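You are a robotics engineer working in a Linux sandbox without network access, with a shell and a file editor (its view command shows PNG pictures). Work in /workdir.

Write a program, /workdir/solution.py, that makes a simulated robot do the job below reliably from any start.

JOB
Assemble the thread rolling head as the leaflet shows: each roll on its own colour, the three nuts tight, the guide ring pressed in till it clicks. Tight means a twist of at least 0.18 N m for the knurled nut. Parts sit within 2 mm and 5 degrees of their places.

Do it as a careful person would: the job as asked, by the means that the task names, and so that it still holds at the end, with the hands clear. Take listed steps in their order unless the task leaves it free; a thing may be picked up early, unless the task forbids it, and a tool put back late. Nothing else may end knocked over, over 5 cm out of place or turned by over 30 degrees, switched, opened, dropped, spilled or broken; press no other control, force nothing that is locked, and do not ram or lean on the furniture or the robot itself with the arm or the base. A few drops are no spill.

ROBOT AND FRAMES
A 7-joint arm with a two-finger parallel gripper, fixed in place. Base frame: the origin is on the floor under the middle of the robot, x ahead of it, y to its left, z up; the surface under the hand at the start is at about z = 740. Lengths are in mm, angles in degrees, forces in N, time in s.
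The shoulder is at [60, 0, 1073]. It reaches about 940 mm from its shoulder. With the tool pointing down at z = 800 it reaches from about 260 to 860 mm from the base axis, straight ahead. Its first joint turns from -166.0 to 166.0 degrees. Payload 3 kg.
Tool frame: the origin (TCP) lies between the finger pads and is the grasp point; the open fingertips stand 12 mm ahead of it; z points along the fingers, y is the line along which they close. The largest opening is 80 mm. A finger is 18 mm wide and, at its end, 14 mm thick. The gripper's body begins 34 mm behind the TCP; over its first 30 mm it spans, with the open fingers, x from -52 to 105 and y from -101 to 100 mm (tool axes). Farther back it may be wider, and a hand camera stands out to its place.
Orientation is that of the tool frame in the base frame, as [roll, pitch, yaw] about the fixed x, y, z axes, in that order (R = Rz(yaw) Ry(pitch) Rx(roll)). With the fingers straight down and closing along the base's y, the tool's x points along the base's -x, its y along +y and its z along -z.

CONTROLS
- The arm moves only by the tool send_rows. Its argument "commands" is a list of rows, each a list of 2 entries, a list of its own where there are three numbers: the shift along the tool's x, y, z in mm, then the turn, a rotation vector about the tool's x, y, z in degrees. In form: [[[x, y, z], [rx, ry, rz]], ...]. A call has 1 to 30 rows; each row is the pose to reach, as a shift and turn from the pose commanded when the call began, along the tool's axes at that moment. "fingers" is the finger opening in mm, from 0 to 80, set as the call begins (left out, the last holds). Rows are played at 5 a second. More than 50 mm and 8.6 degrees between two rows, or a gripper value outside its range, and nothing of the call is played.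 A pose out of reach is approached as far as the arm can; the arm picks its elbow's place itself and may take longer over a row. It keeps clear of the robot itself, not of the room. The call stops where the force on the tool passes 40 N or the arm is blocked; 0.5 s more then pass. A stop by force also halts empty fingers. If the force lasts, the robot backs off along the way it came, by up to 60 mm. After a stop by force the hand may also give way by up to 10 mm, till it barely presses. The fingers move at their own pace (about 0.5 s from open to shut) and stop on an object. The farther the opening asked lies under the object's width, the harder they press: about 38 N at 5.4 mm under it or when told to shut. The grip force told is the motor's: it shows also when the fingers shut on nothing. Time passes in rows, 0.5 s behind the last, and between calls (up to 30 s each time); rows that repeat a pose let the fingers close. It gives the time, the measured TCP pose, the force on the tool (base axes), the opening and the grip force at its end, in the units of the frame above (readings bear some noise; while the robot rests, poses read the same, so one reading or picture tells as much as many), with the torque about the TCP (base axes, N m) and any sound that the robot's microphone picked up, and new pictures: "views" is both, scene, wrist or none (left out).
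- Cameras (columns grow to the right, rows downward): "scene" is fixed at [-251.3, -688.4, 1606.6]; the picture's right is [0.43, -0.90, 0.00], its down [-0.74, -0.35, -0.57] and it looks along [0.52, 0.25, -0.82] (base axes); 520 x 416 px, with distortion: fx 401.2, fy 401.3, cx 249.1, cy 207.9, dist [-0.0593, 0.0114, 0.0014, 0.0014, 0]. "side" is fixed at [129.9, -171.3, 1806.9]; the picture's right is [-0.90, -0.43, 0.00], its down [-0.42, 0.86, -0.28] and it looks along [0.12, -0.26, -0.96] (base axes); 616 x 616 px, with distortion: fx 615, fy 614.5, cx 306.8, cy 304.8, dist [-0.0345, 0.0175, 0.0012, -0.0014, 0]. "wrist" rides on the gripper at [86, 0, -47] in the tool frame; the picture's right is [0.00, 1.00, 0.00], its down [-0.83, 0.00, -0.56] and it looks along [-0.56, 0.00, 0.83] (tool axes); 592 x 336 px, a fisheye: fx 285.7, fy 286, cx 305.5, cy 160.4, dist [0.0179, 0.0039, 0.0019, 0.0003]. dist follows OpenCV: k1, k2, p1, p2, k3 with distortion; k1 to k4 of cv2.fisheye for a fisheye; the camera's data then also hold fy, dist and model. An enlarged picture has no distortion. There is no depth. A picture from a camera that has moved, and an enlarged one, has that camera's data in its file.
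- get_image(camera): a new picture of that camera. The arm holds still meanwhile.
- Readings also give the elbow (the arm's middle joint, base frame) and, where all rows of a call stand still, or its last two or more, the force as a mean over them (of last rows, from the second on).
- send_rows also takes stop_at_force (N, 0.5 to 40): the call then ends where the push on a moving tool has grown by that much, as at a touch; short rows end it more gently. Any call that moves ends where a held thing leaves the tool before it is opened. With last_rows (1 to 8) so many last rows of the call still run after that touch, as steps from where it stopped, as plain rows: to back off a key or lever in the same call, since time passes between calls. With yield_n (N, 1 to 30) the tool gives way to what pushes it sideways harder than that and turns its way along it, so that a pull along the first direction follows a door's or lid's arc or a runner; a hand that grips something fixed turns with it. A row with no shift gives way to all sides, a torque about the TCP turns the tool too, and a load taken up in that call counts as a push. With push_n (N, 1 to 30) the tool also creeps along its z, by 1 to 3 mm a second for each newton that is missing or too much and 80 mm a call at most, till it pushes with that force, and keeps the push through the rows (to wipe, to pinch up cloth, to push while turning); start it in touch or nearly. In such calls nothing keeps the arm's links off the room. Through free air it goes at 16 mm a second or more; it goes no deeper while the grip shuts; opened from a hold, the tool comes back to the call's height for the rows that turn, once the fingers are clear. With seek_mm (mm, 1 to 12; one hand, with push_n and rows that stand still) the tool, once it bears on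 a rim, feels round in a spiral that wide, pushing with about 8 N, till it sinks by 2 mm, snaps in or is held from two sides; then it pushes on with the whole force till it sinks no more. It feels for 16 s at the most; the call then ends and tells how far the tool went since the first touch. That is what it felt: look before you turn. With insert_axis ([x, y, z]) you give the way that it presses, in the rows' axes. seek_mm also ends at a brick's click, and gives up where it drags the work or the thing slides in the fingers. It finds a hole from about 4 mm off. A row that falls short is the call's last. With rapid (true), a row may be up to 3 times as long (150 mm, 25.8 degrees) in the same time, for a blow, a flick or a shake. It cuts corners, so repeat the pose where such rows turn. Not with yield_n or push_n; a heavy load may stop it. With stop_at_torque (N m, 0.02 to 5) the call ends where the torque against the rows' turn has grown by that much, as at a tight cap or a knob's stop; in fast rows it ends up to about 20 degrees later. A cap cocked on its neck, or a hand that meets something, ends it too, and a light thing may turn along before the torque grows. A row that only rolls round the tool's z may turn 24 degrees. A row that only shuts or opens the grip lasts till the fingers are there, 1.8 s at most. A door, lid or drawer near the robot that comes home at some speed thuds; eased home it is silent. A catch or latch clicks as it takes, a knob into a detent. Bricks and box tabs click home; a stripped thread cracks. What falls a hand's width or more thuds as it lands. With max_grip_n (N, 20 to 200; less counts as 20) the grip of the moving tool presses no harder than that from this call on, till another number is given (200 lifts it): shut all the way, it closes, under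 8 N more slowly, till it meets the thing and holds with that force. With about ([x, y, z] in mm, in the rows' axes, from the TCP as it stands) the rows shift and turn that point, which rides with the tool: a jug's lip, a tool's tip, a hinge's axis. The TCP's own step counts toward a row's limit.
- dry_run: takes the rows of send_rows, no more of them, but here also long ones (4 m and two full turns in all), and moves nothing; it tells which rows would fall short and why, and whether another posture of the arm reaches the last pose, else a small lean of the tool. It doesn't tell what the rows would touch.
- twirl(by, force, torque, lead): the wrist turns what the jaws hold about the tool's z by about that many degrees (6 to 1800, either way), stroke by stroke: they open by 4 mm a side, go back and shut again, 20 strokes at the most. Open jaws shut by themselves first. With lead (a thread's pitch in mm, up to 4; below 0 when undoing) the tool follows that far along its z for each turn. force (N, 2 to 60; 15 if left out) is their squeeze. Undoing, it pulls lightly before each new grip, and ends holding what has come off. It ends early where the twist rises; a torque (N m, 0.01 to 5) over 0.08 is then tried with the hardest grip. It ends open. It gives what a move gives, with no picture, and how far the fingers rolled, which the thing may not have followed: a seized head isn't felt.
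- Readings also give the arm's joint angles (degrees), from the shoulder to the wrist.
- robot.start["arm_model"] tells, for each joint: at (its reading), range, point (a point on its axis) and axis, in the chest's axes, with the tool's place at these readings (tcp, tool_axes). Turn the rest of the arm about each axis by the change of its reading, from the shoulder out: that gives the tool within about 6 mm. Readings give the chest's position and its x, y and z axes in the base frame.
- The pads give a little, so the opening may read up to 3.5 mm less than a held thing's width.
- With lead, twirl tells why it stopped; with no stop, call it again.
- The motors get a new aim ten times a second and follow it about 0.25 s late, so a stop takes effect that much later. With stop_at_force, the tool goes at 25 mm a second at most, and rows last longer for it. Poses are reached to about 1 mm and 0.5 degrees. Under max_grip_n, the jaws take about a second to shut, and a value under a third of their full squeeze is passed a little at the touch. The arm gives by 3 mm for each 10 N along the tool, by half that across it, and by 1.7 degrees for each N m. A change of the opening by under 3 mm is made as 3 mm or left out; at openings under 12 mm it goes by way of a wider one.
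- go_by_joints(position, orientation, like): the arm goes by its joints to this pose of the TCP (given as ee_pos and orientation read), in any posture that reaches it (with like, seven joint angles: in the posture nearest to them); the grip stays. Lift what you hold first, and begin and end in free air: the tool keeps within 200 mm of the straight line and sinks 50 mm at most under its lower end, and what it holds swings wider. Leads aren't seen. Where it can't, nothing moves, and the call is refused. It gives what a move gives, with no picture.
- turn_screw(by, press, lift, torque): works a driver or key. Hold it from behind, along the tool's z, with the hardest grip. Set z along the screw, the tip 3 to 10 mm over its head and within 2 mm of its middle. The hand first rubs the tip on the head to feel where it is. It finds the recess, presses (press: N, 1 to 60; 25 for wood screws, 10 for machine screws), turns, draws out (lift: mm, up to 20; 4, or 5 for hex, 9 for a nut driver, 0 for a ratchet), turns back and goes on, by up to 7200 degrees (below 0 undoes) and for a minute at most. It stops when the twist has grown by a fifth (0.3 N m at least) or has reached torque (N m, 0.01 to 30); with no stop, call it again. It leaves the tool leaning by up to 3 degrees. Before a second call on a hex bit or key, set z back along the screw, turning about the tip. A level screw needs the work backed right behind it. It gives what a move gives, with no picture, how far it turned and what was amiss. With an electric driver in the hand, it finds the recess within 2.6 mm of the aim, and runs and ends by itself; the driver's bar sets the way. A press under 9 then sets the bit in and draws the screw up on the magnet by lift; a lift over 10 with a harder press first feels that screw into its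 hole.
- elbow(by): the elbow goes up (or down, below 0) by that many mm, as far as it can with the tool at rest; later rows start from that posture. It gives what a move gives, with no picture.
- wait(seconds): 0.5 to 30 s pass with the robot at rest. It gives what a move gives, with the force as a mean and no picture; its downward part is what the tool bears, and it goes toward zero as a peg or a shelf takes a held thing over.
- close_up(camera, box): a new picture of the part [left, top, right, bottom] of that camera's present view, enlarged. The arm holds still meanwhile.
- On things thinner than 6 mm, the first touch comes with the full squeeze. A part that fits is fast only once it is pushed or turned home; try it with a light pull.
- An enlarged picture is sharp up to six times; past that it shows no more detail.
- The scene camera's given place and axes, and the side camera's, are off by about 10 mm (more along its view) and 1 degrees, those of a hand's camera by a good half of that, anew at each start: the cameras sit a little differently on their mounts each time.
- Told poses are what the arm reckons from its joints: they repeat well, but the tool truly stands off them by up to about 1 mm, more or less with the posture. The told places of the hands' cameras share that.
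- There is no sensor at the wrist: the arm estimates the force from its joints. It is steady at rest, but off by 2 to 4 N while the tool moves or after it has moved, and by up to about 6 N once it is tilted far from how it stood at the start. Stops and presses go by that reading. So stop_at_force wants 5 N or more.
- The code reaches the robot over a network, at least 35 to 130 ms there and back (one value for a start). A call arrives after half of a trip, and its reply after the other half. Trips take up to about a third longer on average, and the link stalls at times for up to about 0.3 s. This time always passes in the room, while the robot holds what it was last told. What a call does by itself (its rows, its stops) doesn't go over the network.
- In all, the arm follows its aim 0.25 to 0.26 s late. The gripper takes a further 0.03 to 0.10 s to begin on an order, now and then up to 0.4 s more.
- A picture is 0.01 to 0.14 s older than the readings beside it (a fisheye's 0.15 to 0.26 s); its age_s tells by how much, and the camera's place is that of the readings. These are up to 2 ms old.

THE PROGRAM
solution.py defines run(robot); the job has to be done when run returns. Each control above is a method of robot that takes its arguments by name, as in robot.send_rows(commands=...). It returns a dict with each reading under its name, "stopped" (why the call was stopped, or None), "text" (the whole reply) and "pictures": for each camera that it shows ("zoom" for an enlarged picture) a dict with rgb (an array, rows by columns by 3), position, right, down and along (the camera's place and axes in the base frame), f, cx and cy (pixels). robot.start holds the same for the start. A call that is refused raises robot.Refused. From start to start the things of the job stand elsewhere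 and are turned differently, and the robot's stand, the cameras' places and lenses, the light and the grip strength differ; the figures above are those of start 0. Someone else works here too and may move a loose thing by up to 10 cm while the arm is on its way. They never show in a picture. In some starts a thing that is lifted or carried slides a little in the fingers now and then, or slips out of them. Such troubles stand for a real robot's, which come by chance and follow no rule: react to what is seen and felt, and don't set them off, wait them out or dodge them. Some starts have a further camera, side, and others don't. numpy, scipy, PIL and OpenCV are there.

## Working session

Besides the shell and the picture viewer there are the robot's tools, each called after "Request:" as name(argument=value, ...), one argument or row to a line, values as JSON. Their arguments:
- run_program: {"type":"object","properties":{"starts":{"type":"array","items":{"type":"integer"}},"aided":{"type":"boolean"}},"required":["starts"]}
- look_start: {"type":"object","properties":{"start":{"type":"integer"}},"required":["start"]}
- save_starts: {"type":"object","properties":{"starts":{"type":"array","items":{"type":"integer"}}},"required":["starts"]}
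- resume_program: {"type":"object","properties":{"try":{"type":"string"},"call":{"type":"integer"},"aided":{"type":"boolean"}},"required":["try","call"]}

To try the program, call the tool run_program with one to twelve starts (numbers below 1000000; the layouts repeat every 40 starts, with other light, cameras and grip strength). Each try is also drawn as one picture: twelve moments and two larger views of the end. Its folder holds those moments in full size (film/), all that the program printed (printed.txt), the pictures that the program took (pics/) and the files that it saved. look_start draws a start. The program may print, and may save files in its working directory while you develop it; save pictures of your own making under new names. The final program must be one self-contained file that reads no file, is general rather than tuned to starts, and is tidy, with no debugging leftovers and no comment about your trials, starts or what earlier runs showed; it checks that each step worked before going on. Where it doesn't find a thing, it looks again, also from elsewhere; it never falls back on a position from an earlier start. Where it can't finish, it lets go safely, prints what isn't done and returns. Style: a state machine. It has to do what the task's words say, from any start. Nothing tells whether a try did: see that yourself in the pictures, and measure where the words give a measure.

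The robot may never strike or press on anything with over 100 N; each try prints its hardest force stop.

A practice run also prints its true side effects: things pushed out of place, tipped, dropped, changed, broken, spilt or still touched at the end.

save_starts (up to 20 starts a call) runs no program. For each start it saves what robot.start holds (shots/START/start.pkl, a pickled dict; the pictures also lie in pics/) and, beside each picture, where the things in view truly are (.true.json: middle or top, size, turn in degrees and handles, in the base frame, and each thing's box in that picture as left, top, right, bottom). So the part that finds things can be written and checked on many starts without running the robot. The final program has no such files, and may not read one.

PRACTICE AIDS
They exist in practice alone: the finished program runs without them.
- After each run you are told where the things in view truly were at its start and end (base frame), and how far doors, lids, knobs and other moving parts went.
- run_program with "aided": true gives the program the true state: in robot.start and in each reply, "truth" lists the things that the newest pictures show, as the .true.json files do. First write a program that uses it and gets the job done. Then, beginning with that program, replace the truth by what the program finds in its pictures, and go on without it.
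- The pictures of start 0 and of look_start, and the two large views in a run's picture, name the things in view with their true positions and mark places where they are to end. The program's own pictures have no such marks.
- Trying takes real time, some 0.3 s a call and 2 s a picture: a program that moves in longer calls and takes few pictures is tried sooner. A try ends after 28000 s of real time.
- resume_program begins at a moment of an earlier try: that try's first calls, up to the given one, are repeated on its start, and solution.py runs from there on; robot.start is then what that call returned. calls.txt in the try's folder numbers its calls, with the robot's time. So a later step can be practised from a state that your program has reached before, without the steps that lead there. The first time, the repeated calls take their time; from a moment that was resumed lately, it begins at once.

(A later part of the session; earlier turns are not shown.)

```bash
cd /workdir && cat src/f_machine.py
```

```text
# ---------------------------------------------------------------- the job

CRUISE_HEIGHT = 195.0   # of the empty hand over the bench
CARRY_HEIGHT = 112.0    # of the hand with a part, away from the head
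BERTH = 150.0           # from the head's axis, for parts that are carried past it
HOVER = 20.0            # of a part over the bench, on short ways
EDGE_MARGIN = 100.0     # from the bench's edge, for parts that are lifted high
THREAD_PITCH = 1.25
TIGHT_TWIST = 0.24      # N m
STROKE = (165.0, -70.0)     # the headings between which the hand turns a nut
FIRM_TURN = 60.0        # the last turn on a seated nut, long enough for the fingers to slip
RIGHTING_LEAN = 22      # the lean with which a fallen part is taken, to be swung upright
STEEPEST_LEAN = 70      # the other way, with which it is then set down
LEAST_BITE = 4.5        # how far the higher finger of a banked hand has to reach below a part's top
HOOK_DEPTH = 2.0        # how far a fingertip's corner dips into a part's bore, to draw the part nearer
PATIENCE = 100          # states to pass through for one part; a setback counts as several
HEADINGS = np.arange(-90, 181, 10)
FAVOURITES = (20, 130, -70)     # headings for a first try and for further ones
LEANS = (0, -10, 10, -20, 16, RIGHTING_LEAN, -25, 26, -30, 32, -35, -40, -47, -54)


@dataclass(eq=False)
class Step:
    """One part to fit: where it is to end, and the level at which it first meets the head."""
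    kind: Kind
    seat: np.ndarray
    mouth: float


def leaflet_steps(body):
    def steps(kinds, circle, first, foot, mouth):
        return [Step(kind, body @ pose(polar(circle, first + 120 * i, foot)), body[2, 3] + mouth)
                for i, kind in enumerate(kinds)]

    spindle_top = SPINDLE.height - SEAT_DEPTH
    plate_top = SLEEVE.height + PLATE_THICKNESS
    boss_top = SLEEVE.height + PLATE.height
    return (steps(3 * [SPINDLE], SEAT_CIRCLE, 0, -SEAT_DEPTH, 0)
            + steps(3 * [BUSH], SEAT_CIRCLE, 0, 0, spindle_top)
            + steps(ROLLS, SEAT_CIRCLE, 0, 0, spindle_top)
            + steps(3 * [SLEEVE], STUD_CIRCLE, 60, 0, STUD_LENGTH)
            + steps([PLATE], 0, 0, SLEEVE.height, STUD_LENGTH)
            + steps(3 * [NUT], STUD_CIRCLE, 60, plate_top, STUD_LENGTH)
            + steps([RING], 0, 0, boss_top - RING.shoulder + 0.3, boss_top))


def ways_past(centre, start, goal):
    """Level ways from start to goal, as places close together: round the centre on either side, or else straight."""
    first, last = bearing(start - centre), bearing(goal - centre)
    leave, enter = (np.degrees(np.arccos(min(BERTH / apart(end, centre), 0.87))) for end in (start, goal))
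    sweeps = sorted((wrap(last - first), wrap(last - first) - 360 * np.sign(wrap(last - first))), key=abs)
    arcs = []
    if leave + enter < abs(sweeps[0]) and min(apart(start, centre), apart(goal, centre)) > SEAT_CIRCLE / 2:
        arcs = [centre + polar(BERTH, first + np.sign(sweep) * np.linspace(leave, abs(sweep) - enter, 12))
                for sweep in sweeps if abs(sweep) < 250]
    for arc in arcs + [()]:
        corners = np.array([start, *arc, goal]) * [1, 1, 0]
        marks = along_way(corners)
        steps = np.linspace(0, marks[-1], int(marks[-1] / 25) + 2)
        yield np.array([np.interp(steps, marks, column) for column in corners.T]).T


@dataclass
class Grasp:
    """A way to take a part: by its wall near the top, or a fallen one by its two ends."""
    part: Part
    heading: float
    lean: float = 0.0
    bank: float = 0.0
    cost: float = 0.0
    by_ends: bool = False
    ahead: float = 0.0      # how far the fingers stand off the part's middle, along the heading

    @cached_property
    def tool(self):
        part, kind = self.part, self.part.kind
        place = part.middle if self.by_ends else apply(part.frame, (kind.height - kind.grip_depth / 2) * Z)
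        tips = max(part.top - kind.grip_depth if part.upright or self.by_ends else place[2] - 12, part.bottom + 1.5)
        cos, sin, _ = polar(1, abs(self.lean))
        tool = hand_pose(np.r_[place[:2], tips + FINGERTIP * cos + 9 * sin], self.heading, self.lean, self.bank)
        return shifted(tool, polar(self.ahead, azimuth(place) + self.heading))

    @cached_property
    def span(self):
        """The least opening at which the fingers pass the part."""
        if not self.part.lying:
            cos, sin, _ = polar(1, abs(self.bank))
            return (self.part.kind.width + 2 * FINGERTIP * sin) / cos
        return 2 * abs(apply(np.linalg.inv(self.tool), self.part.outline)[:, 1]).max()

    def onto(self, part):
        """The same grasp for the part as it has been measured anew."""
        spin = wrap(bearing(part.frame[:3, 2]) - bearing(self.part.frame[:3, 2])) if part.lying else 0
        return replace(self, part=part, heading=self.heading + spin)

    def hold(self, tool):
        """The part's frame in the tool's, once the pads have turned it square to themselves."""
        part = Part(self.part.kind, np.linalg.inv(tool) @ self.part.frame)
        axis = part.frame[:3, 2]
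        spin = Rotation.align_vectors(axis * (Y if self.by_ends else X + Z), axis)[0].as_matrix()
        part = Part(part.kind, swung(part.frame, spin, part.middle - (part.middle @ axis) * axis))
        return shifted(part.frame, -part.middle * Y)


def grasps(part):
    """The ways to take the part; the more that remains to be done after one, the more it costs."""
    if part.lying:
        away = bearing(part.frame[:3, 2]) - azimuth(part.middle)
        other_way = Grasp(part, away, cost=25) if part.kind.collar else Grasp(part.end_for_end(), away)
        square = [Grasp(part, away + 180), other_way]
        if abs(part.tilt - 90) < 16:
            square += [Grasp(part, away + side, cost=60 + abs(ahead), by_ends=True, ahead=ahead)
                       for side in (-90, 90) for ahead in (0, -4, 4, -8, 8)]
        ways = [replace(way, heading=wrap(way.heading + skew - 45) + 45, cost=way.cost + 2 * abs(skew))
                for way in square for skew in (0, -12, 12, -24, 24)]
    else:
        ways = [Grasp(part, heading) for heading in HEADINGS]
    ideal = 0 if part.upright else RIGHTING_LEAN
    for bank in (0, 6, -6, 12, -12, 18, -18):
        if not part.lying and part.kind.grip_depth - polar(part.kind.radius, abs(bank))[1] < LEAST_BITE:
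            break
        for lean in sorted(LEANS, key=lambda lean: abs(lean - ideal)):
            detour = (8 if part.upright else 25) * bool(lean != ideal or bank) + abs(lean - ideal) / 3 + abs(bank)
            if part.lying and part.tilt - lean - STEEPEST_LEAN > part.kind.steady_tilt:
                detour += 15
            yield from (replace(way, lean=lean, bank=bank, cost=way.cost + detour)
                        for way in ways if -100 <= way.heading <= 190)


def hooking_pose(part, heading, lean, bank):
    """The tool pose at which the lowest corner of the shut fingertips dips into the middle of the part's top."""
    axes = hand_axes(azimuth(part.middle) + heading, lean, bank)
    tips = np.vstack(finger_points(0)) @ axes.T
    return pose(np.r_[part.middle[:2], part.top - HOOK_DEPTH] - tips[tips[:, 2].argmin()], axes)


class Assembly:
    """The state machine: each state is a method that gives the next state, or None at the end."""

    def __init__(self, robot):
        self.robot = robot
        self.arm = Arm(robot)
        self.overviews = self.overview_pictures()
        self.body = self.bench = None
        self.steps = leaflet_steps(np.eye(4))
        self.doubts = []        # places at which a part could not be taken
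        self.part = None        # the part that the hand is after, or holds
        self.held = None        # its frame in the tool's, while it is held
        self.grasp = None       # the way to take it
        self.hook = None        # the hand's heading, lean and bank for drawing it nearer instead
        self.opening = 80.0
        self.yaw = self.short = 0   # see plan_fit
        self.begin_step()

    def begin_step(self):
        self.patience = PATIENCE
        self.setbacks = 0
        self.placed = False     # whether the part was felt to go into its place
        self.thread = NUT.rest  # how far a nut still stands over its seat
        self.tight = False

    @property
    def step(self):
        return self.steps[0]

    def run(self):
        state = self.find_head
        while state:
            self.patience -= 1
            try:
                state = state() if self.patience > 0 else self.give_up()
            except (Trouble, ValueError, self.robot.Refused) as trouble:
                print(f"{state.__name__}: {trouble}")
                self.setbacks += 1
                self.patience -= 4
                state = self.recover if self.steps else self.give_up
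        if self.steps:
            print("Not done; still to be fitted:", ", ".join(step.kind.name for step in self.steps))
        else:
            print("The head is assembled.")

    # ------------------------------------------------------------ getting about

    def travel(self, goal, **options):
        """Goes to the goal over the top of everything on the bench."""
        def waypoint(tool, z):
            radius = apart(tool[:3, 3], SHOULDER)
            inward = polar(np.clip(radius, 360, 740) - radius, azimuth(tool[:3, 3]))
            return shifted(at_height(tool, max(z, tool[2, 3])), inward)

        if self.held is None:
            self.arm.unwind()
        for z in BENCH_Z + CRUISE_HEIGHT + np.arange(0, 150, 30):
            route = [at_height(self.arm.aim, max(z, self.arm.aim[2, 3])), waypoint(self.arm.aim, z),
                     waypoint(goal, z), at_height(goal, max(z, goal[2, 3]))]
            poses = [tool for leg in zip(route, route[1:]) for tool in between(*leg)]
            if not self.bench or min(self.bench.leaflet_gap(apply(tool, HAND)).min() for tool in poses) > 15:
                break
        self.arm.move(*route, goal, **options)

    def load(self, tool):
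        """Points round the hand and the held part at this tool pose."""
        return apply(tool, np.vstack([HAND, *finger_points(self.arm.width), Part(self.part.kind, self.held).outline]))

    def headway(self, tool):
        """The room round the arm and the held part at this tool pose; none where it is out of reach."""
        bench, points = self.bench, self.load(tool)
        room = min(bench.gap(points).min(), bench.room(tool, 0)[1], points[:, 2].min() - bench.z)
        return room if reachable(tool) else -np.inf

    def skim(self, goals):
        """Takes the held part slowly, just over the bench, to the first goal with a clear way; tells whether it did."""
        for rise, goal in product((0, 20, 40), goals):
            start, end = shifted(self.arm.aim, (HOVER + rise) * Z), shifted(goal, rise * Z)
            least = max(self.headway(start), 2) - 1
            if all(self.headway(tool) > min(least + distance(start, tool) / 5, 10)
                   for tool in between(start, end, pace=0.3)):
                print("  skim", rise, round(distance(start, end)))
                self.arm.move(start, end, goal, pace=0.5)
                return True
        return False

    def leave_edge(self):
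        """Brings a held part in from the bench's edge, so that it would not fall off if it slipped."""
        shifts = np.vstack([np.zeros(3)] + [polar(length, np.arange(0, 360, 20)) for length in (20, 40, 60, 80)])
        margins = np.minimum(self.bench.edge_gap((self.arm.aim @ self.held)[:3, 3] + shifts), EDGE_MARGIN)
        self.skim(shifted(self.arm.aim, shifts[index] + HOVER * Z)
                  for index in np.argsort(-margins, kind="stable") if margins[index] > margins[0] + 15)

    def convey(self, goal):
        """Takes the held part to the goal: low over the bench and not across the head, where the way is clear."""
        self.leave_edge()
        start, centre = self.arm.aim, self.body[:3, 3]
        hang = max(tool[2, 3] - self.load(tool)[:, 2].min() for tool in (start, goal))
        low, high = self.bench.z + CARRY_HEIGHT, centre[2] + STUD_LENGTH + 25 + hang
        for way in ways_past(centre, start[:3, 3], goal[:3, 3]):
            marks = along_way(way)
            to_head = abs(marks[:, None] - marks[apart(way, centre) < BERTH - 20]).min(1, initial=np.inf)
            way[:, 2] = low + (high - low) * ramp(to_head, 130, 10)
            ends = at_height(start, max(way[0, 2], start[2, 3])), at_height(goal, max(way[-1, 2], goal[2, 3]))
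            if all(self.headway(tool) > 12 for tool in between(*ends, way[1:-1])):
                print("  convey", round(marks[-1]), round(apart(start[:3, 3], goal[:3, 3])))
                return self.arm.move(*ends, goal, via=way[1:-1])
        print("  convey high")
        return self.travel(goal)

    def rise(self):
        """Goes straight up to the height of travel, or as far as the arm can."""
        with suppress(OutOfReach):
            self.arm.move(at_height(self.arm.aim, max(self.arm.aim[2, 3], BENCH_Z + CRUISE_HEIGHT)))

    def look_at(self, target, heading, span, half, leans=(-20, -10, 0, 10, -30)):
        """A picture of the target with the first of the leans that is in reach, or None."""
        for lean in leans:
            tool = viewing_pose(target, heading, lean, span)
            if reachable(tool) and not (self.bench and self.bench.room(tool, 80)[1] < 20):
                with suppress(OutOfReach):
                    self.travel(tool, fingers=80)
                    return self.arm.look(target, half)
        return None

    # ------------------------------------------------------------ getting to know the bench

    def overview_pictures(self):
        """The fixed cameras' pictures; after these, new ones with the arm elsewhere."""
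        yield from (View(picture) for name, picture in self.robot.start["pictures"].items() if name != "wrist")
        for around in (0, -45, -90, 45, 90):
            yield self.look_at(SHOULDER * [1, 1, 0] + polar(560, around, BENCH_Z), 0, 480, 165)
            yield View(self.robot.get_image(camera="scene")["pictures"]["scene"])

    def find_head(self):
        for view in filter(None, self.overviews):
            self.body = find_body(view, BENCH_Z + FACE_HEIGHT, (-500, -1000), (1000, 1000))
            if self.body is not None:
                return self.calibrate
        return self.give_up

    def calibrate(self):
        """Measures the head's pose and the hand camera's mount from views of the coloured seats."""
        sightings = []
        for heading, lean, span in ((0, -20, 300), (0, -30, 200), (-90, -10, 190), (0, 5, 200), (100, -10, 190),
                                    (50, -20, 200), (-45, 0, 200), (150, 0, 200)):
            centre = self.body[:3, 3]
            view = self.look_at(centre, heading, span, 130 if span > 250 else 100, (lean,))
            body = view and find_body(view, centre[2], centre - 110, centre + 110)
            if body is not None:
                self.body = body
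< truncated lines 288-510 >
...p.heading), grasp.lean, grasp.bank, self.opening)
        self.travel(at_height(grasp.tool, grasp.part.top + FINGERTIP + 40), fingers=self.opening)
        self.measure_part(grasp.part)
        self.grasp = grasp.onto(self.part)
        return self.grip if min(self.bench.room(self.grasp.tool, self.opening, self.part)) > -0.5 else self.approach

    def grip(self):
        arm, part, tool = self.arm, self.part, self.grasp.tool
        arm.move(at_height(tool, part.top + FINGERTIP + 12))
        if arm.lower(arm.aim[2, 3] - tool[2, 3], 10, 4):
            raise Trouble("the fingers met something")
        arm.fingers(0)
        if not arm.grips(part.kind.height if self.grasp.by_ends else part.kind.width):
            raise Trouble(f"the fingers do not hold the {part.kind.name}")
        self.held = self.grasp.hold(arm.tool)
        self.bench.forget(part)
        return self.carry if self.ready_to_fit() else self.relay

    def holding(self):
        return self.held is not None and self.arm.shut and self.arm.width > 9

    def ready_to_fit(self):
        """Whether the held part is the one that is needed, and stands upright under an upright hand."""
        return self.part.kind is self.step.kind and angle_between(self.held[:3, 2], -Z) < 5

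    def plan_lean(self):
        """The lean and the tool's height that set the held part down most nearly upright, and its tilt at rest."""
        options = []
        hand = np.vstack([HAND, *finger_points(self.opening)])
        for lean in sorted(range(-STEEPEST_LEAN, 41), key=abs):
            tool = pose(np.zeros(3), hand_axes(0, lean))
            part = Part(self.part.kind, tool @ self.held)
            drop = max(part.bottom - apply(tool, hand)[:, 2].min() + 1.5, 0)
            rest = 90 * round(part.tilt / 90)
            rank = drop > 3.5 or abs(part.tilt - rest) > part.kind.steady_tilt, rest, round(abs(part.tilt - rest))
            options.append((rank, lean, drop - part.bottom, rest))
        return min(options, key=lambda option: option[0])[1:]

    def plan_place(self):
        """The tool's pose for putting the held part on an open place nearby, best one where it is easy to take."""
        def roomy(tool):
            return (reachable(tool) and reachable(at_height(tool, BENCH_Z + CRUISE_HEIGHT))
                    and min(bench.room(tool, self.opening)) > 12)

        bench, kind, makeshift = self.bench, self.part.kind, []
        lean, height, tilt = self.plan_lean()
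        waiting = [] if kind is self.step.kind else self.at_hand()
        for spot in sorted(bench.open_places(kind.extent, self.arm.tool[:3, 3]),
                           key=lambda spot: any(apart(spot, part.middle) < 170 + kind.extent for part in waiting)):
            for tool in filter(roomy, (hand_pose(spot + height * Z, heading, lean) for heading in (0, 40, -40))):
                part = Part(kind, tool @ self.held)
                part = Part(kind, resting(kind, np.r_[part.middle[:2], bench.z], tilt, bearing(part.frame[:3, 2])))
                if any(roomy(grasp.tool) for grasp in grasps(part) if not grasp.cost):
                    return tool
                makeshift.append(tool)
        if not makeshift:
            raise Trouble("there is no free place on the bench")
        return makeshift[0]

    def set_down(self):
        """Puts the held part down; gives the place on the bench under it."""
        arm, tool = self.arm, self.plan_place()
        print("  set down", round(angle_between(tool[:3, 2], -Z)), tool[:3, 3].round(), round(heading_of(tool)))
        over = shifted(tool, HOVER * Z)
        if not self.skim([over]):
            self.convey(over)
        arm.lower(HOVER + 0.5, 7, 1.5)
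        place = at_height(tool @ self.held, self.bench.z)[:3, 3]
        self.held = None
        arm.release(self.opening)
        arm.move(shifted(arm.aim, 45 * Z))
        return place

    def relay(self):
        """Sets down a part that was in the way, or that the upright hand could not take as it lay."""
        place = self.set_down()
        self.part = Part(self.part.kind, pose(place), checked=self.part.upright)
        self.bench.enter(self.part)
        if self.part.kind is not self.step.kind:
            return self.choose
        return self.approach if self.part.checked else self.search

    # ------------------------------------------------------------ fitting

    def seated_tool(self, yaw):
        """The tool pose at which the held part sits in its place, turned there by yaw."""
        return self.step.seat @ pose(np.zeros(3), turn(Z, yaw)) @ np.linalg.inv(self.held)

    def plan_fit(self):
        """Chooses the turn of the part in its place, and how far short of it the fingers have to let go."""
        kind, favourite = self.part.kind, FAVOURITES[self.setbacks % len(FAVOURITES)]
        best = -np.inf
        for yaw in range(0, 360, 120 if kind is PLATE else 5):
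            tool = self.seated_tool(yaw)
            heading = heading_of(tool)
            if not (-100 <= heading <= 190 and reachable(tool)):
                continue
            for short in range(0, 20, 2):
                fingers, hand = self.bench.room(shifted(tool, short * Z), kind.width + 5)
                merit = min(fingers, 6) + min(hand, 15) / 3 - short - abs(heading - favourite) / 60
                if kind is PLATE or fingers > 1 and hand > 5:
                    if merit > best:
                        best, self.yaw, self.short = merit, yaw, short
                    break
        if best == -np.inf:
            raise Trouble(f"there is no room to fit the {kind.name}")

    def over_seat(self, height, heading):
        """The upright hand over the part's place, at this height over the body's face."""
        return hand_pose(np.r_[self.step.seat[:2, 3], self.body[2, 3] + height], heading)

    def over_mouth(self, gap):
        return shifted(self.seated_tool(self.yaw), (self.step.mouth + gap - self.step.seat[2, 3]) * Z)

    def carry(self):
        self.plan_fit()
        self.convey(self.over_mouth(self.body[2, 3] + STUD_LENGTH + 25 - self.step.mouth))
        return self.align

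    def measure_hold(self):
        """Looks how the part lies in the fingers now."""
        arm, kind = self.arm, self.part.kind
        if not self.holding():
            raise Trouble(f"the {kind.name} has slipped out")
        frame = arm.tool @ self.held
        edges = Edges(arm.look(frame[:3, 3], 165 if kind is PLATE else 100 if kind.radius > 15 else 75))
        match, found = edges.fit_held(kind, frame, arm.tool)
        self.report(edges, kind, frame, found, match)
        if match < 0.2:
            raise Trouble(f"the {kind.name} is not seen in the fingers")
        self.held = np.linalg.inv(arm.tool) @ found

    def align(self):
        self.measure_hold()
        self.plan_fit()
        self.arm.move(self.over_mouth(15), self.over_mouth(3))
        return self.insert

    def insert(self):
        """Lowers the part into its place, feeling for the way in where it stops short."""
        arm, kind = self.arm, self.part.kind
        stop = self.seated_tool(self.yaw)[2, 3] + self.short + kind.rest
        arm.clicked = False
        arm.lower(arm.tool[2, 3] - stop + (0 if self.short else 1.5), 8)
        print("  left", round(arm.tool[2, 3] - stop, 1), arm.reply["force"], "short", self.short)
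        if self.holding() and arm.tool[2, 3] - stop > 1.5:
            arm.feel_in(4, 10)
            print("  seek left", round(arm.tool[2, 3] - stop, 1), arm.reply["force"], arm.reply["text"].split("\n")[-1])
        if self.holding() and arm.tool[2, 3] > (stop + self.over_mouth(0)[2, 3]) / 2:
            raise Trouble(f"the {kind.name} does not go in")
        self.placed, self.held = self.holding() and arm.tool[2, 3] - stop < 1.6, None
        arm.release(kind.width + 4)
        return self.tighten if kind is NUT else self.withdraw

    def withdraw(self):
        self.arm.move(at_height(self.arm.aim, self.body[2, 3] + 100))
        return self.press if self.step.kind is RING and not self.arm.clicked else self.check

    def regrip_nut(self, height):
        """Takes the nut anew, at this height over its seat, with the wrist wound back for a stroke."""
        arm = self.arm
        place = apply(self.step.seat, (height + NUT.height - NUT.grip_depth + FINGERTIP) * Z)
        stopped = arm.play(3 * [arm.aim] + [hand_pose(place, heading_of(arm.aim))], fingers=NUT.width + 8)
        if stopped or arm.roll(heading_of(arm.aim) - STROKE[0] - 8, 23) or arm.roll(8, 8):
            raise Trouble("the hand met something at the nut")
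        arm.fingers(0)
        if not arm.grips(NUT.width):
            raise Trouble("the nut is not on its stud")

    def turn_nut(self, degrees, pace, **options):
        """Turns the nut, following its thread; gives the reason for a stop and the angle turned."""
        before = heading_of(self.arm.aim)
        stopped = self.arm.roll(degrees, pace, np.clip(self.thread, 0, THREAD_PITCH * degrees / 360), **options)
        turned = before - heading_of(self.arm.aim)
        self.thread -= THREAD_PITCH * turned / 360
        print("  stroke", round(turned), round(self.thread, 2), self.arm.reply["moment"], self.arm.reply["force"], self.arm.width, stopped and stopped[:90])
        return stopped, turned

    def tighten(self):
        """Runs the nut down; it is tight once the twist is met at once and the fingers have slipped on it."""
        stroke = STROKE[0] - STROKE[1]
        while self.thread > -3:
            self.regrip_nut(max(self.thread, 0))
            if self.thread > 0.5 + THREAD_PITCH * stroke / 360:
                self.turn_nut(stroke, 23, stop_at_torque=1.5 * TIGHT_TWIST)
            else:
                stopped, turned = self.turn_nut(stroke - FIRM_TURN, 8, stop_at_torque=TIGHT_TWIST)
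                _, slipped = self.turn_nut(FIRM_TURN, 3)
                self.tight = bool(stopped) and turned < 45 and slipped > FIRM_TURN / 2 and self.thread < 0
                if self.tight:
                    self.arm.fingers(NUT.width + 8)
                    return self.withdraw
            self.patience -= 1
            if self.patience < 0:
                break
        raise Trouble("the nut does not get tight")

    def press(self):
        """Presses the ring home with the fingertips, harder and harder until it clicks."""
        arm = self.arm
        over = apply(self.step.seat, (RING.height + FINGERTIP + 14) * Z)
        arm.move(hand_pose(over, heading_of(arm.aim)), fingers=16)
        if not arm.lower(17, 7, 1.5):
            raise Trouble("the ring is not in the plate")
        contact = arm.aim
        for squeeze in np.arange(6, 24, 1.5):
            stopped = arm.play([halfway(arm.aim, shifted(contact, -squeeze * Z), share) for share in (0.33, 0.67, 1)])
            print("  press", round(arm.tool[2, 3] - over[2] + 14, 1), arm.reply["force"], arm.clicked)
            if stopped or arm.clicked or np.linalg.norm(arm.reply["force"]) > 36:
                break
        arm.move(shifted(contact, 10 * Z), at_height(contact, self.body[2, 3] + 100))
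        arm.fingers(60)
        if not arm.clicked:
            raise Trouble("the ring does not click")
        return self.check

    def height_in_place(self):
        """How far the part stands over its seat; infinite where it is not seen there."""
        kind, seat = self.step.kind, self.step.seat
        view = self.arm.look(apply(seat, kind.height * Z), 130 if kind is PLATE else 70)
        self.bench.hide_above(view, seat[2, 3] + kind.height)
        match, found = Edges(view).fit_seated(kind, seat)
        print(f"  check {match:.2f}", (found[:3, 3] - seat[:3, 3]).round(1))
        return found[2, 3] - seat[2, 3] if match > 0.4 else np.inf

    def check(self):
        """Looks whether the part is in its place, from further sides if need be."""
        arm, step = self.arm, self.step
        height = self.height_in_place()
        for heading in [other for other in FAVOURITES if abs(other - heading_of(arm.aim)) > 45][:2]:
            if abs(height) > 2.5:
                arm.move(self.over_seat(115, heading), fingers=80)
                height = min(height, self.height_in_place(), key=abs)
        if np.isinf(height) and not self.placed:
            print(f"check: the {step.kind.name} is not in its place")
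            self.thread = NUT.rest
            return self.search
        height = 0.0 if np.isinf(height) else height
        self.part = Part(step.kind, shifted(step.seat, height * Z))
        if step.kind is RING and not arm.clicked:
            return self.press
        if step.kind is NUT and (height > 2.5 or not self.tight):
            self.thread = max(self.thread, min(height, NUT.rest))
            return self.resume_nut
        if height > 2.5:
            print(f"check: the {step.kind.name} stands {height:.0f} mm too high")
            self.placed = False
            self.bench.enter(self.part)
            return self.approach
        self.bench.fitted.append(Part(step.kind, step.seat))
        self.steps.pop(0)
        self.begin_step()
        return self.choose if self.steps else self.finish

    def resume_nut(self):
        """Goes back to a nut that stands on its stud but is not yet tight."""
        arm = self.arm
        grasp = Grasp(Part(NUT, shifted(self.step.seat, max(self.thread, 0) * Z)), heading_of(arm.aim))
        arm.move(shifted(grasp.tool, 15 * Z), fingers=NUT.width + 8)
        if arm.lower(15, 10, 4):
            raise Trouble("the fingers met something")
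        return self.tighten

    # ------------------------------------------------------------ setbacks and endings

    def let_go(self):
        """Opens the fingers a little if they are shut, and rises clear."""
        if self.arm.shut:
            self.arm.fingers(self.arm.width + 8)
        self.held = None
        self.rise()

    def recover(self):
        """Gets the hand clear after a setback and decides how to go on."""
        if self.bench is None:
            return self.find_head
        if self.holding():
            self.rise()
            self.arm.unwind()
            return self.carry if self.ready_to_fit() and self.setbacks % 2 else self.relay
        at_seat = apart(self.arm.tool[:3, 3], self.step.seat[:3, 3]) < 25
        self.let_go()
        if self.part in self.bench.loose:
            self.doubts.append(self.part.middle)
            self.bench.forget(self.part)
        if at_seat:
            self.travel(self.over_seat(100, heading_of(self.arm.aim)), fingers=60)
            return self.check
        return self.search

    def give_up(self):
        """Puts down what the hand holds and gets it clear."""
        with suppress(Trouble, self.robot.Refused):
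            if self.holding():
                self.set_down()
        with suppress(Trouble, self.robot.Refused):
            self.let_go()

    def finish(self):
        self.rise()


def run(robot):
    Assembly(robot).run()
```

View /workdir/mont_052.png

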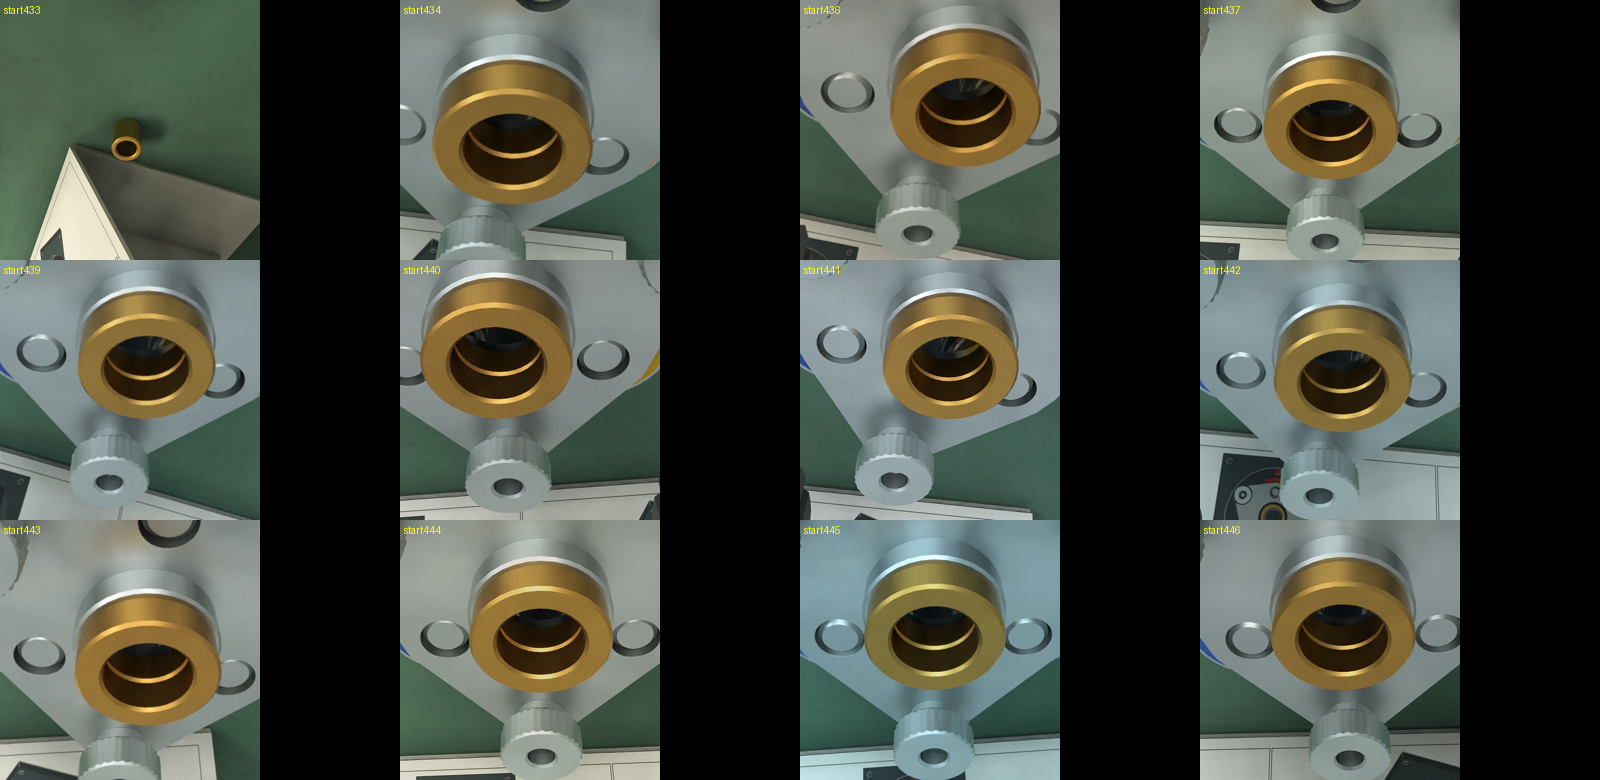

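```bash
cd /workdir && sed -n 286,512p src/f_machine.py
```

```text
            if body is not None:
                self.body = body
                pixels = [seat_pixel(view, apply(body, polar(SEAT_CIRCLE, 120 * i)), colour)
                          for i, colour in enumerate(COLOURS)]
                if all(pixel is not None for pixel in pixels):
                    sightings.append((view, self.arm.tool, np.array(pixels)))
            elif view and not sightings:
                break
            if len(sightings) == 5:
                break
        if len(sightings) < 3:
            raise Trouble("the coloured seats are not seen well")
        mount, body, misfit = solve_mount(sightings, self.body)
        print("  calibration", len(sightings), round(misfit, 2), body[:3, 3].round(1))
        if misfit > 2:
            raise Trouble("the views of the seats disagree")
        self.arm.mount, self.body = mount, body
        self.bench = Bench(body)
        self.steps = leaflet_steps(body)
        return self.survey

    def bench_views(self, rounds):
        """Pictures that cover the bench; each further round takes them from other sides."""
        lookouts = ([(-25, across, 0) for across in (345, 115, -115, -345)],
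                    [(70, across, 60) for across in (-460, -230, 0, 230, 460)],
                    [(-110, across, -60) for across in (520, 300, 0, -300, -520)])
        for forward, across, aside in (lookout for index in rounds for lookout in lookouts[index]):
            target = apply(self.body, [forward, across, -FACE_HEIGHT])
            heading = wrap(bearing(self.body[:3, 0]) + 180 - azimuth(target) + aside)
            view = self.look_at(target, np.clip(heading, -90, 150), 430, 160)
            if view:
                yield view

    def survey(self):
        """Maps the bench, until the leaflet and all the parts are seen."""
        views = []
        for index in range(3):
            views += self.bench_views([index])
            for view in views:
                self.bench.map_ground(view)
            mapped = self.bench.map_fixtures()
            for view in views:
                self.bench.observe(view)
            if mapped and not any(self.missing(kind, self.bench.loose) for kind in KINDS):
                break
        self.bench.loose = [replace(part, checked=True) for part in self.bench.loose]
        self.bench.map_clutter()
        print("  survey", index, mapped, len(self.bench.loose))
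        return self.choose

    def doubt(self, part):
        return sum(apart(part.middle, place) < 10 for place in self.doubts)

    def missing(self, kind, parts):
        """Whether the parts hold fewer of this kind than are still needed."""
        return sum(part.kind is kind for part in parts) < sum(step.kind is kind for step in self.steps)

    def at_hand(self):
        """The parts that would do for the present step."""
        return [part for part in self.bench.loose if part.kind is self.step.kind and part.checked]

    def views_round(self, place, headings, half, span=280):
        views = (self.look_at(place, heading, span, half, (0, -10, -20, 10, -30)) for heading in headings)
        return filter(None, views)

    def inspect(self, place):
        """Looks from three sides whether the part that is needed is at this place on the bench."""
        views = list(islice(self.views_round(place, (0, 75, -75, 35, -35, 150), 100), 3))
        for view in views:
            self.bench.hide_above(view, self.bench.z + BASE_HEIGHT)
        self.take_note(views, [place], 16, 0.4)

    def take_note(self, views, places, reach, least_match):
        """Enters the needed part if the views show it round these places."""
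        part = views and locate(self.step.kind, views, places, reach, self.bench.admits)
        if part and part.sureness > least_match:
            self.bench.enter(replace(part, frame=shifted(part.frame, max(self.bench.z - part.bottom, 0) * Z)))

    # Each scan pauses after every piece of its work, so that the search can end as soon as the part is found.

    def scan_nearby(self, place):
        for view in self.views_round(place, np.roll((0, 120, -80), self.setbacks), 160, 330):
            yield self.bench.observe(view, self.step.kind)

    def scan_head(self):
        views, headings = [], np.array([-90, 0, 90, 180]) + 20 * (self.setbacks % 3 - 1)
        for view in self.views_round(self.body[:3, 3] - 40 * Z, headings, 140):
            views.append(view)
            self.bench.observe(deepcopy(view), self.step.kind)
        for level, places in self.bench.ledges():
            yield
            self.take_note([self.bench.hide_above(deepcopy(view), level) for view in views], places, 22, 0.5)
        yield

    def scan_clutter(self):
        for top in self.bench.clutter:
            places = np.unique(np.round(top / [44, 44, 1]) * [44, 44, 1], axis=0)
            if len(places) < 16 and np.median(self.bench.leaflet_gap(top)) > 0:
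                yield self.take_note(list(self.views_round(top.mean(0), (0, 75, -75), 130)), places, 22, 0.5)

    def scan_bench(self, rounds):
        for view in self.bench_views(rounds):
            yield self.bench.observe(view, self.step.kind)

    def search(self):
        """Looks for a part that is not where it was thought to be: under the hand, on the head, all over the bench."""
        kind, place, inspected = self.step.kind, at_height(self.arm.tool, self.bench.z)[:3, 3], []
        scans = [self.scan_nearby(place), self.scan_head()][::-1 if apart(place, self.body[:3, 3]) < BERTH - 20 else 1]
        for _ in chain([None], *scans, self.scan_bench([0]), self.scan_clutter(), self.scan_bench([1, 2])):
            guesses = [part for part in self.bench.loose if part.kind is kind and not part.checked]
            for guess in sorted(guesses, key=lambda part: -part.sureness):
                self.bench.forget(guess)
                if self.missing(kind, self.at_hand()) and not any(apart(guess.middle, seen) < 12 for seen in inspected):
                    inspected.append(guess.middle)
                    self.inspect(guess.frame[:3, 3])
            if not self.missing(kind, self.at_hand()):
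                return self.choose
        if self.at_hand():
            return self.choose
        self.patience -= PATIENCE // 3
        raise Trouble(f"no {kind.name} is seen")

    # ------------------------------------------------------------ picking up

    def choose(self):
        if not self.at_hand():
            return self.search
        self.part = min(self.at_hand(),
                        key=lambda part: (self.doubt(part), not part.upright, apart(part.middle, self.body[:3, 3])))
        return self.approach

    def plan_grasp(self, bench):
        """The cheapest grasp, and the opening for it, that leaves room round the hand; or None."""
        best, plan = -np.inf, None
        retry = self.doubt(self.part) % len(FAVOURITES)
        for grasp in grasps(self.part):
            if 46 - grasp.cost < best or not all(reachable(shifted(grasp.tool, rise * Z)) for rise in (0, 100, 170)):
                continue
            for slack in (16, 9, 5):
                opening = grasp.span + slack
                if opening > 80 or bench.height_over(grasp.tool, opening) < 0:
                    continue
                fingers, hand = bench.room(grasp.tool, opening, self.part)
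                merit = (3 * min(fingers, 6) + min(hand, 20) - 20 * max(5 - hand, 0) + slack / 2 - grasp.cost
                         - abs(grasp.heading - FAVOURITES[retry]) / (12 if retry else 60))
                if fingers > 0.5 and hand > 2 and merit > best:
                    best, plan = merit, (grasp, opening)
        return plan

    def plan_hook(self, bench):
        """The heading, lean and bank that leave the most room round the hand while it hooks a part on the bench."""
        def shortfall(attitude):
            tool = hooking_pose(self.part, *attitude)
            fingers, hand = bench.room(tool, 0)
            stretch = np.linalg.norm(wrist_at(tool) - SHOULDER)
            return -min(LONGEST_SPAN - stretch, bench.height_over(tool, 0) + 1, fingers, hand - 1)

        best = min((differential_evolution(shortfall, [HEADINGS[[0, -1]], *tilts], maxiter=40, polish=False, seed=0)
                    for tilts in product([(-40, -14), (14, 40)], repeat=2)), key=lambda result: result.fun)
        print("  hook", best.x.round(1), round(best.fun, 1))
        if best.fun > 1 or self.part.bottom > bench.z + 3:
            raise Trouble(f"there is no room to take the {self.part.kind.name}")
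        return best.x

    def make_room(self):
        """Moves off the loose part that is most in the way, or draws near a part that no grasp would reach."""
        cleared = self.bench.cleared()
        plan = self.plan_grasp(cleared)
        if plan:
            tool, opening = plan[0].tool, plan[1]
        else:
            self.hook = self.plan_hook(cleared)
            tool, opening = hooking_pose(self.part, *self.hook), 0
        hand = apply(tool, np.vstack([HAND, *finger_points(opening)]))
        gaps = {part: part_gap(hand, part).min() for part in self.bench.loose if part is not self.part}
        self.patience -= 3
        if not plan and min(gaps.values(), default=np.inf) > 20:
            return self.draw_near
        self.part = min(gaps, key=gaps.get)
        return self.approach

    def draw_near(self):
        """Hooks the part with a corner of the shut fingertips and draws it a little way toward the hand."""
        arm, kind = self.arm, self.part.kind
        self.travel(shifted(hooking_pose(self.part, *self.hook), 45 * Z), fingers=80)
        self.measure_part(self.part)
        before, tool = self.part.middle, hooking_pose(self.part, *self.hook)
        tug = (kind.bore + 10) * unit(-tool[:3, 2] * [1, 1, 0])
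        arm.move(shifted(tool, 25 * Z), fingers=0)
        arm.move(shifted(tool, 10 * Z))
        arm.lower(12, 5, 1)
        arm.play([shifted(arm.aim, share * tug) for share in np.linspace(0.2, 1, 5)], stop_at_force=12)
        print("  tug", (arm.tool - tool)[:3, 3].round(1), self.part.middle.round(1))
        arm.move(shifted(arm.aim, 45 * Z))
        arm.fingers(80)
        self.measure_part(Part(kind, shifted(self.part.frame, tug / 2)))
        if apart(self.part.middle, before) < 2:
            raise Trouble(f"the {kind.name} has not come nearer")
        return self.approach

    def measure_part(self, part):
        """Looks from close by where the part is, given where it is thought to be."""
        bench, kind = self.bench, part.kind
        view = self.arm.look(part.middle, 165 if kind is PLATE else 130)
        edges = Edges(view)
        if part.upright:
            match, frame = edges.fit_standing(kind, part.frame)
        else:
            spins = (turn(Z, angle) for angle in range(-12, 13, 4))
            match, frame = edges.fit_fallen(kind, [swung(part.frame, spin, part.middle) for spin in spins])
        print(f"  near {match:.2f}", (frame - part.frame)[:2, 3].round(1), round(part.tilt))
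        if match < (0.3 if part.upright else 0.24):
            raise Trouble(f"the {kind.name} is not where it was")
        bench.forget(self.part)
        bench.observe(view)
        self.part = Part(kind, frame)
        bench.enter(self.part)

    def approach(self):
        """Goes over the part and fits the grasp to where it is seen."""
        plan = self.plan_grasp(self.bench)
        if plan is None:
            return self.make_room
        grasp, self.opening = plan
        print("  grasp", round(grasp.heading), grasp.lean, grasp.bank, self.opening)
        self.travel(at_height(grasp.tool, grasp.part.top + FINGERTIP + 40), fingers=self.opening)
        self.measure_part(grasp.part)
```

```bash
cd /workdir && cat src/e_arm.py; ls runs/052_start433 runs/052_start433/film; wc -l runs/052_start433/calls.txt
```

```text
# ---------------------------------------------------------------- the arm

ROW_LENGTH, ROW_ANGLE = 46.0, 7.8   # the most from one row to the next


class Trouble(Exception):
    """A step did not go as it should."""


class OutOfReach(Trouble):
    """The arm cannot take up a pose."""


def azimuth(point):
    return bearing(point - SHOULDER)


def hand_pose(position, heading, lean=0.0, bank=0.0):
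    """A tool pose whose heading is counted from the direction away from the robot."""
    return pose(position, hand_axes(azimuth(position) + heading, lean, bank))


def heading_of(tool):
    return wrap(bearing(tool[:3, 1]) - 90 - azimuth(tool[:3, 3]) - 45) + 45


def viewing_pose(target, heading, lean, span):
    """The tool pose that aims the hand camera at the target."""
    axes = hand_axes(azimuth(target) + heading, lean)
    return pose(target - axes @ (CAMERA_AT + span * CAMERA_AXES[:, 2]), axes)


def at_height(tool, z):
    return shifted(tool, (z - tool[2, 3]) * Z)


def distance(a, b):
    """How far two tool poses differ, taken at a hand's breadth."""
    return np.linalg.norm(a[:3, 3] - b[:3, 3]) + 50 * Rotation.from_matrix(a[:3, :3].T @ b[:3, :3]).magnitude()


def halfway(a, b, share):
    spin = Rotation.from_matrix(a[:3, :3].T @ b[:3, :3]).as_rotvec()
    return pose(a[:3, 3] + share * (b[:3, 3] - a[:3, 3]), a[:3, :3] @ Rotation.from_rotvec(share * spin).as_matrix())


def between(start, goal, via=(), pace=1.0):
    """Eased poses from start to goal by way of some places, round the robot's base and within the wrist's range."""
    def attitude(tool):
        tilt = Rotation.from_matrix(hand_pose(tool[:3, 3], heading_of(tool))[:3, :3].T @ tool[:3, :3])
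        return np.r_[heading_of(tool), tilt.as_rotvec(degrees=True)]

    def tool_at(share):
        radius, around, z = (np.interp(share * marks[-1], marks, column) for column in columns)
        heading, *tilt = first + share * (last - first)
        upright = hand_pose(SHOULDER * [1, 1, 0] + polar(radius, around, z), heading)
        return upright @ pose(np.zeros(3), Rotation.from_rotvec(tilt, degrees=True).as_matrix())

    first, last = attitude(start), attitude(goal)
    places = np.array([start[:3, 3], *via, goal[:3, 3]])
    columns = apart(places, SHOULDER), [azimuth(place) for place in places], places[:, 2]
    marks = along_way(places)
    shares = np.linspace(0, 1, 3 * len(places))
    tools = np.array([tool_at(share) for share in shares])
    moves = np.linalg.inv(tools[:-1]) @ tools[1:]
    rows = np.maximum(np.linalg.norm(moves[:, :3, 3], axis=1) / ROW_LENGTH,
                      np.degrees(Rotation.from_matrix(moves[:, :3, :3]).magnitude()) / ROW_ANGLE)
    rows = np.r_[0, np.cumsum(rows + 1e-6)]
    times = np.linspace(0, 1, int(1.5 * rows[-1] / pace) + 2)[1:]
    return [tool_at(share) for share in np.interp(rows[-1] * times ** 2 * (3 - 2 * times), rows, shares)]


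def along_way(places):
    """How far each of the places lies from the first, by way of the others."""
    return np.r_[0, np.cumsum(np.linalg.norm(np.diff(places, axis=0), axis=1) + 1e-6)]


class Arm:
    """The robot's controls in terms of poses, and its latest readings."""

    def __init__(self, robot):
        self.robot = robot
        self.mount = np.zeros(6)
        self.lens = robot.start["pictures"]["wrist"]
        self.shut = False       # whether the fingers were last told to grip
        self.clicked = False    # whether a click was heard since this was last cleared
        self.cramped = False    # whether it fell short of a pose since it last took up the plain posture
        self.note(robot.start)

    def note(self, reply):
        """Takes in a reply; gives the reason why the call ended early, if it did."""
        self.reply = reply
        self.tool = pose(reply["ee_pos"], Rotation.from_euler("xyz", reply["orientation"], degrees=True).as_matrix())
        self.aim = self.tool
        self.width = reply["grip_width"]
        self.clicked |= any(sound in str(reply.get("heard")) for sound in ("snap", "click"))
        fell_short = "out of reach" in reply.get("text", "")
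        self.cramped |= fell_short
        return reply.get("stopped") or ("out of reach" if fell_short else None)

    def send(self, shifts, turns, **options):
        """Sends rows; gives the reason for a stop, if there was one."""
        self.shut = options["fingers"] == 0 if "fingers" in options else self.shut
        commands = np.stack([shifts, turns], 1).tolist()
        return self.note(self.robot.send_rows(commands=commands, **options))

    def play(self, poses, batch=20, **options):
        """Goes through the poses, one to a row; gives the reason for a stop, if there was one."""
        for first in range(0, len(poses), batch):
            goals = poses[first:first + batch]
            rows = np.linalg.inv(self.aim) @ goals
            turns = Rotation.from_matrix(rows[:, :3, :3]).as_rotvec(degrees=True)
            stopped = self.send(rows[:, :3, 3], turns, **options)
            if stopped:
                return stopped
            self.aim = goals[-1]
        return None

    def move(self, *goals, via=(), pace=1.0, **options):
        """Goes through the goals in free air and comes to rest at the last; via leads from the first to the second."""
        poses = [self.aim]
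        for index, goal in enumerate(goals):
            if distance(poses[-1], goal) > 1.5 or goal is goals[-1]:
                poses += between(poses[-1], goal, via if index == 1 else (), pace)
        stopped = self.play(poses[1:] + poses[-1:], **options)
        if stopped == "out of reach" or not stopped and distance(self.tool, goals[-1]) > 6:
            raise OutOfReach("the arm falls short")
        if stopped:
            raise Trouble(stopped)
        self.aim = halfway(self.aim, self.tool, 0.3)

    def lower(self, depth, force, step=2.0):
        """Goes straight down until something bears the hand; tells whether something did."""
        drops = np.linspace(0, depth, int(depth / step) + 2)[1:]
        return bool(self.play([shifted(self.aim, -drop * Z) for drop in drops], 30, stop_at_force=force))

    def feel_in(self, width, force):
        """Presses straight down, feeling round for the hole where the part bears on a rim."""
        down = self.aim[:3, :3].T @ -Z
        self.send(*np.zeros((2, 2, 3)), push_n=force, seek_mm=width, insert_axis=down.tolist())

    def roll(self, degrees, pace, sink=0.0, **options):
        """Turns the upright hand clockwise, pace degrees to a row, while it sinks; gives the reason for a stop."""
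        shares = np.linspace(0, 1, int(abs(degrees) / pace) + 2)[1:, None]
        goal = self.aim @ pose(sink * Z, turn(Z, degrees))
        stopped = self.send(shares * sink * Z, shares * degrees * Z, **options)
        if not stopped:
            self.aim = goal
        return stopped

    def unwind(self):
        """Takes up the plain posture, high over the bench, if the arm is cramped or its shoulder has wound up."""
        around = azimuth(self.tool[:3, 3])
        if not self.cramped and abs(self.reply["joint angles"][0] - around) < 55:
            return
        raised = at_height(self.aim, max(self.aim[2, 3], 1020))
        plain = hand_pose(SHOULDER * [1, 1, 0] + polar(543, around, 1060), 0)
        for goal in (raised, hand_pose(raised[:3, 3], heading_of(raised)), plain):
            with suppress(OutOfReach):
                self.move(goal)
        self.cramped = False
        orientation = Rotation.from_matrix(plain[:3, :3]).as_euler("xyz", degrees=True)
        with suppress(self.robot.Refused):
            self.note(self.robot.go_by_joints(position=plain[:3, 3].tolist(), orientation=orientation.tolist(),
                                              like=[around, 0, 0, 120, 0, 60, 0]))

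    def fingers(self, opening):
        """Sets the fingers, a second time if a passing jolt halted them."""
        for _ in range(2):
            stopped = self.play([self.aim], fingers=float(np.clip(opening, 0, 80)))
            if not stopped or np.linalg.norm(self.reply["force"]) > 12:
                break

    def release(self, opening):
        """Takes the push off the held part, then opens the fingers."""
        if self.tool[2, 3] > self.aim[2, 3] + 0.5:
            self.play([at_height(self.aim, self.tool[2, 3])])
        self.fingers(opening)

    def grips(self, width):
        return -4.5 < self.width - width < 1.5

    def look(self, target, half):
        """An enlarged picture from the hand camera, half pixels to each side of the target."""
        ray = (apply(np.linalg.inv(self.tool), target) - CAMERA_AT) @ CAMERA_AXES
        pixel = [self.lens["cx"], self.lens["cy"]] + self.lens["f"] * np.radians(angle_between(ray, Z)) * unit(ray[:2])
        column, row = np.clip(pixel, half, np.array(self.lens["rgb"].shape[1::-1]) - half)
        box = [int(edge) for edge in (column - half, row - half, column + half, row + half)]
        view = mounted_view(self.robot.close_up(camera="wrist", box=box)["pictures"]["zoom"], self.tool, self.mount)
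        for finger in finger_points(self.width):
            view.hide(apply(self.tool, finger), 4)
        return view


runs/052_start433:
calls.txt
film
film.png
pics
printed.txt
solution.py

runs/052_start433/film:
00_0s.png
01_23s.png
02_49s.png
03_84s.png
04_113s.png
05_145s.png
06_187s.png
07_246s.png
08_323s.png
09_422s.png
10_520s.png
11_646s.png
282 runs/052_start433/calls.txt
```

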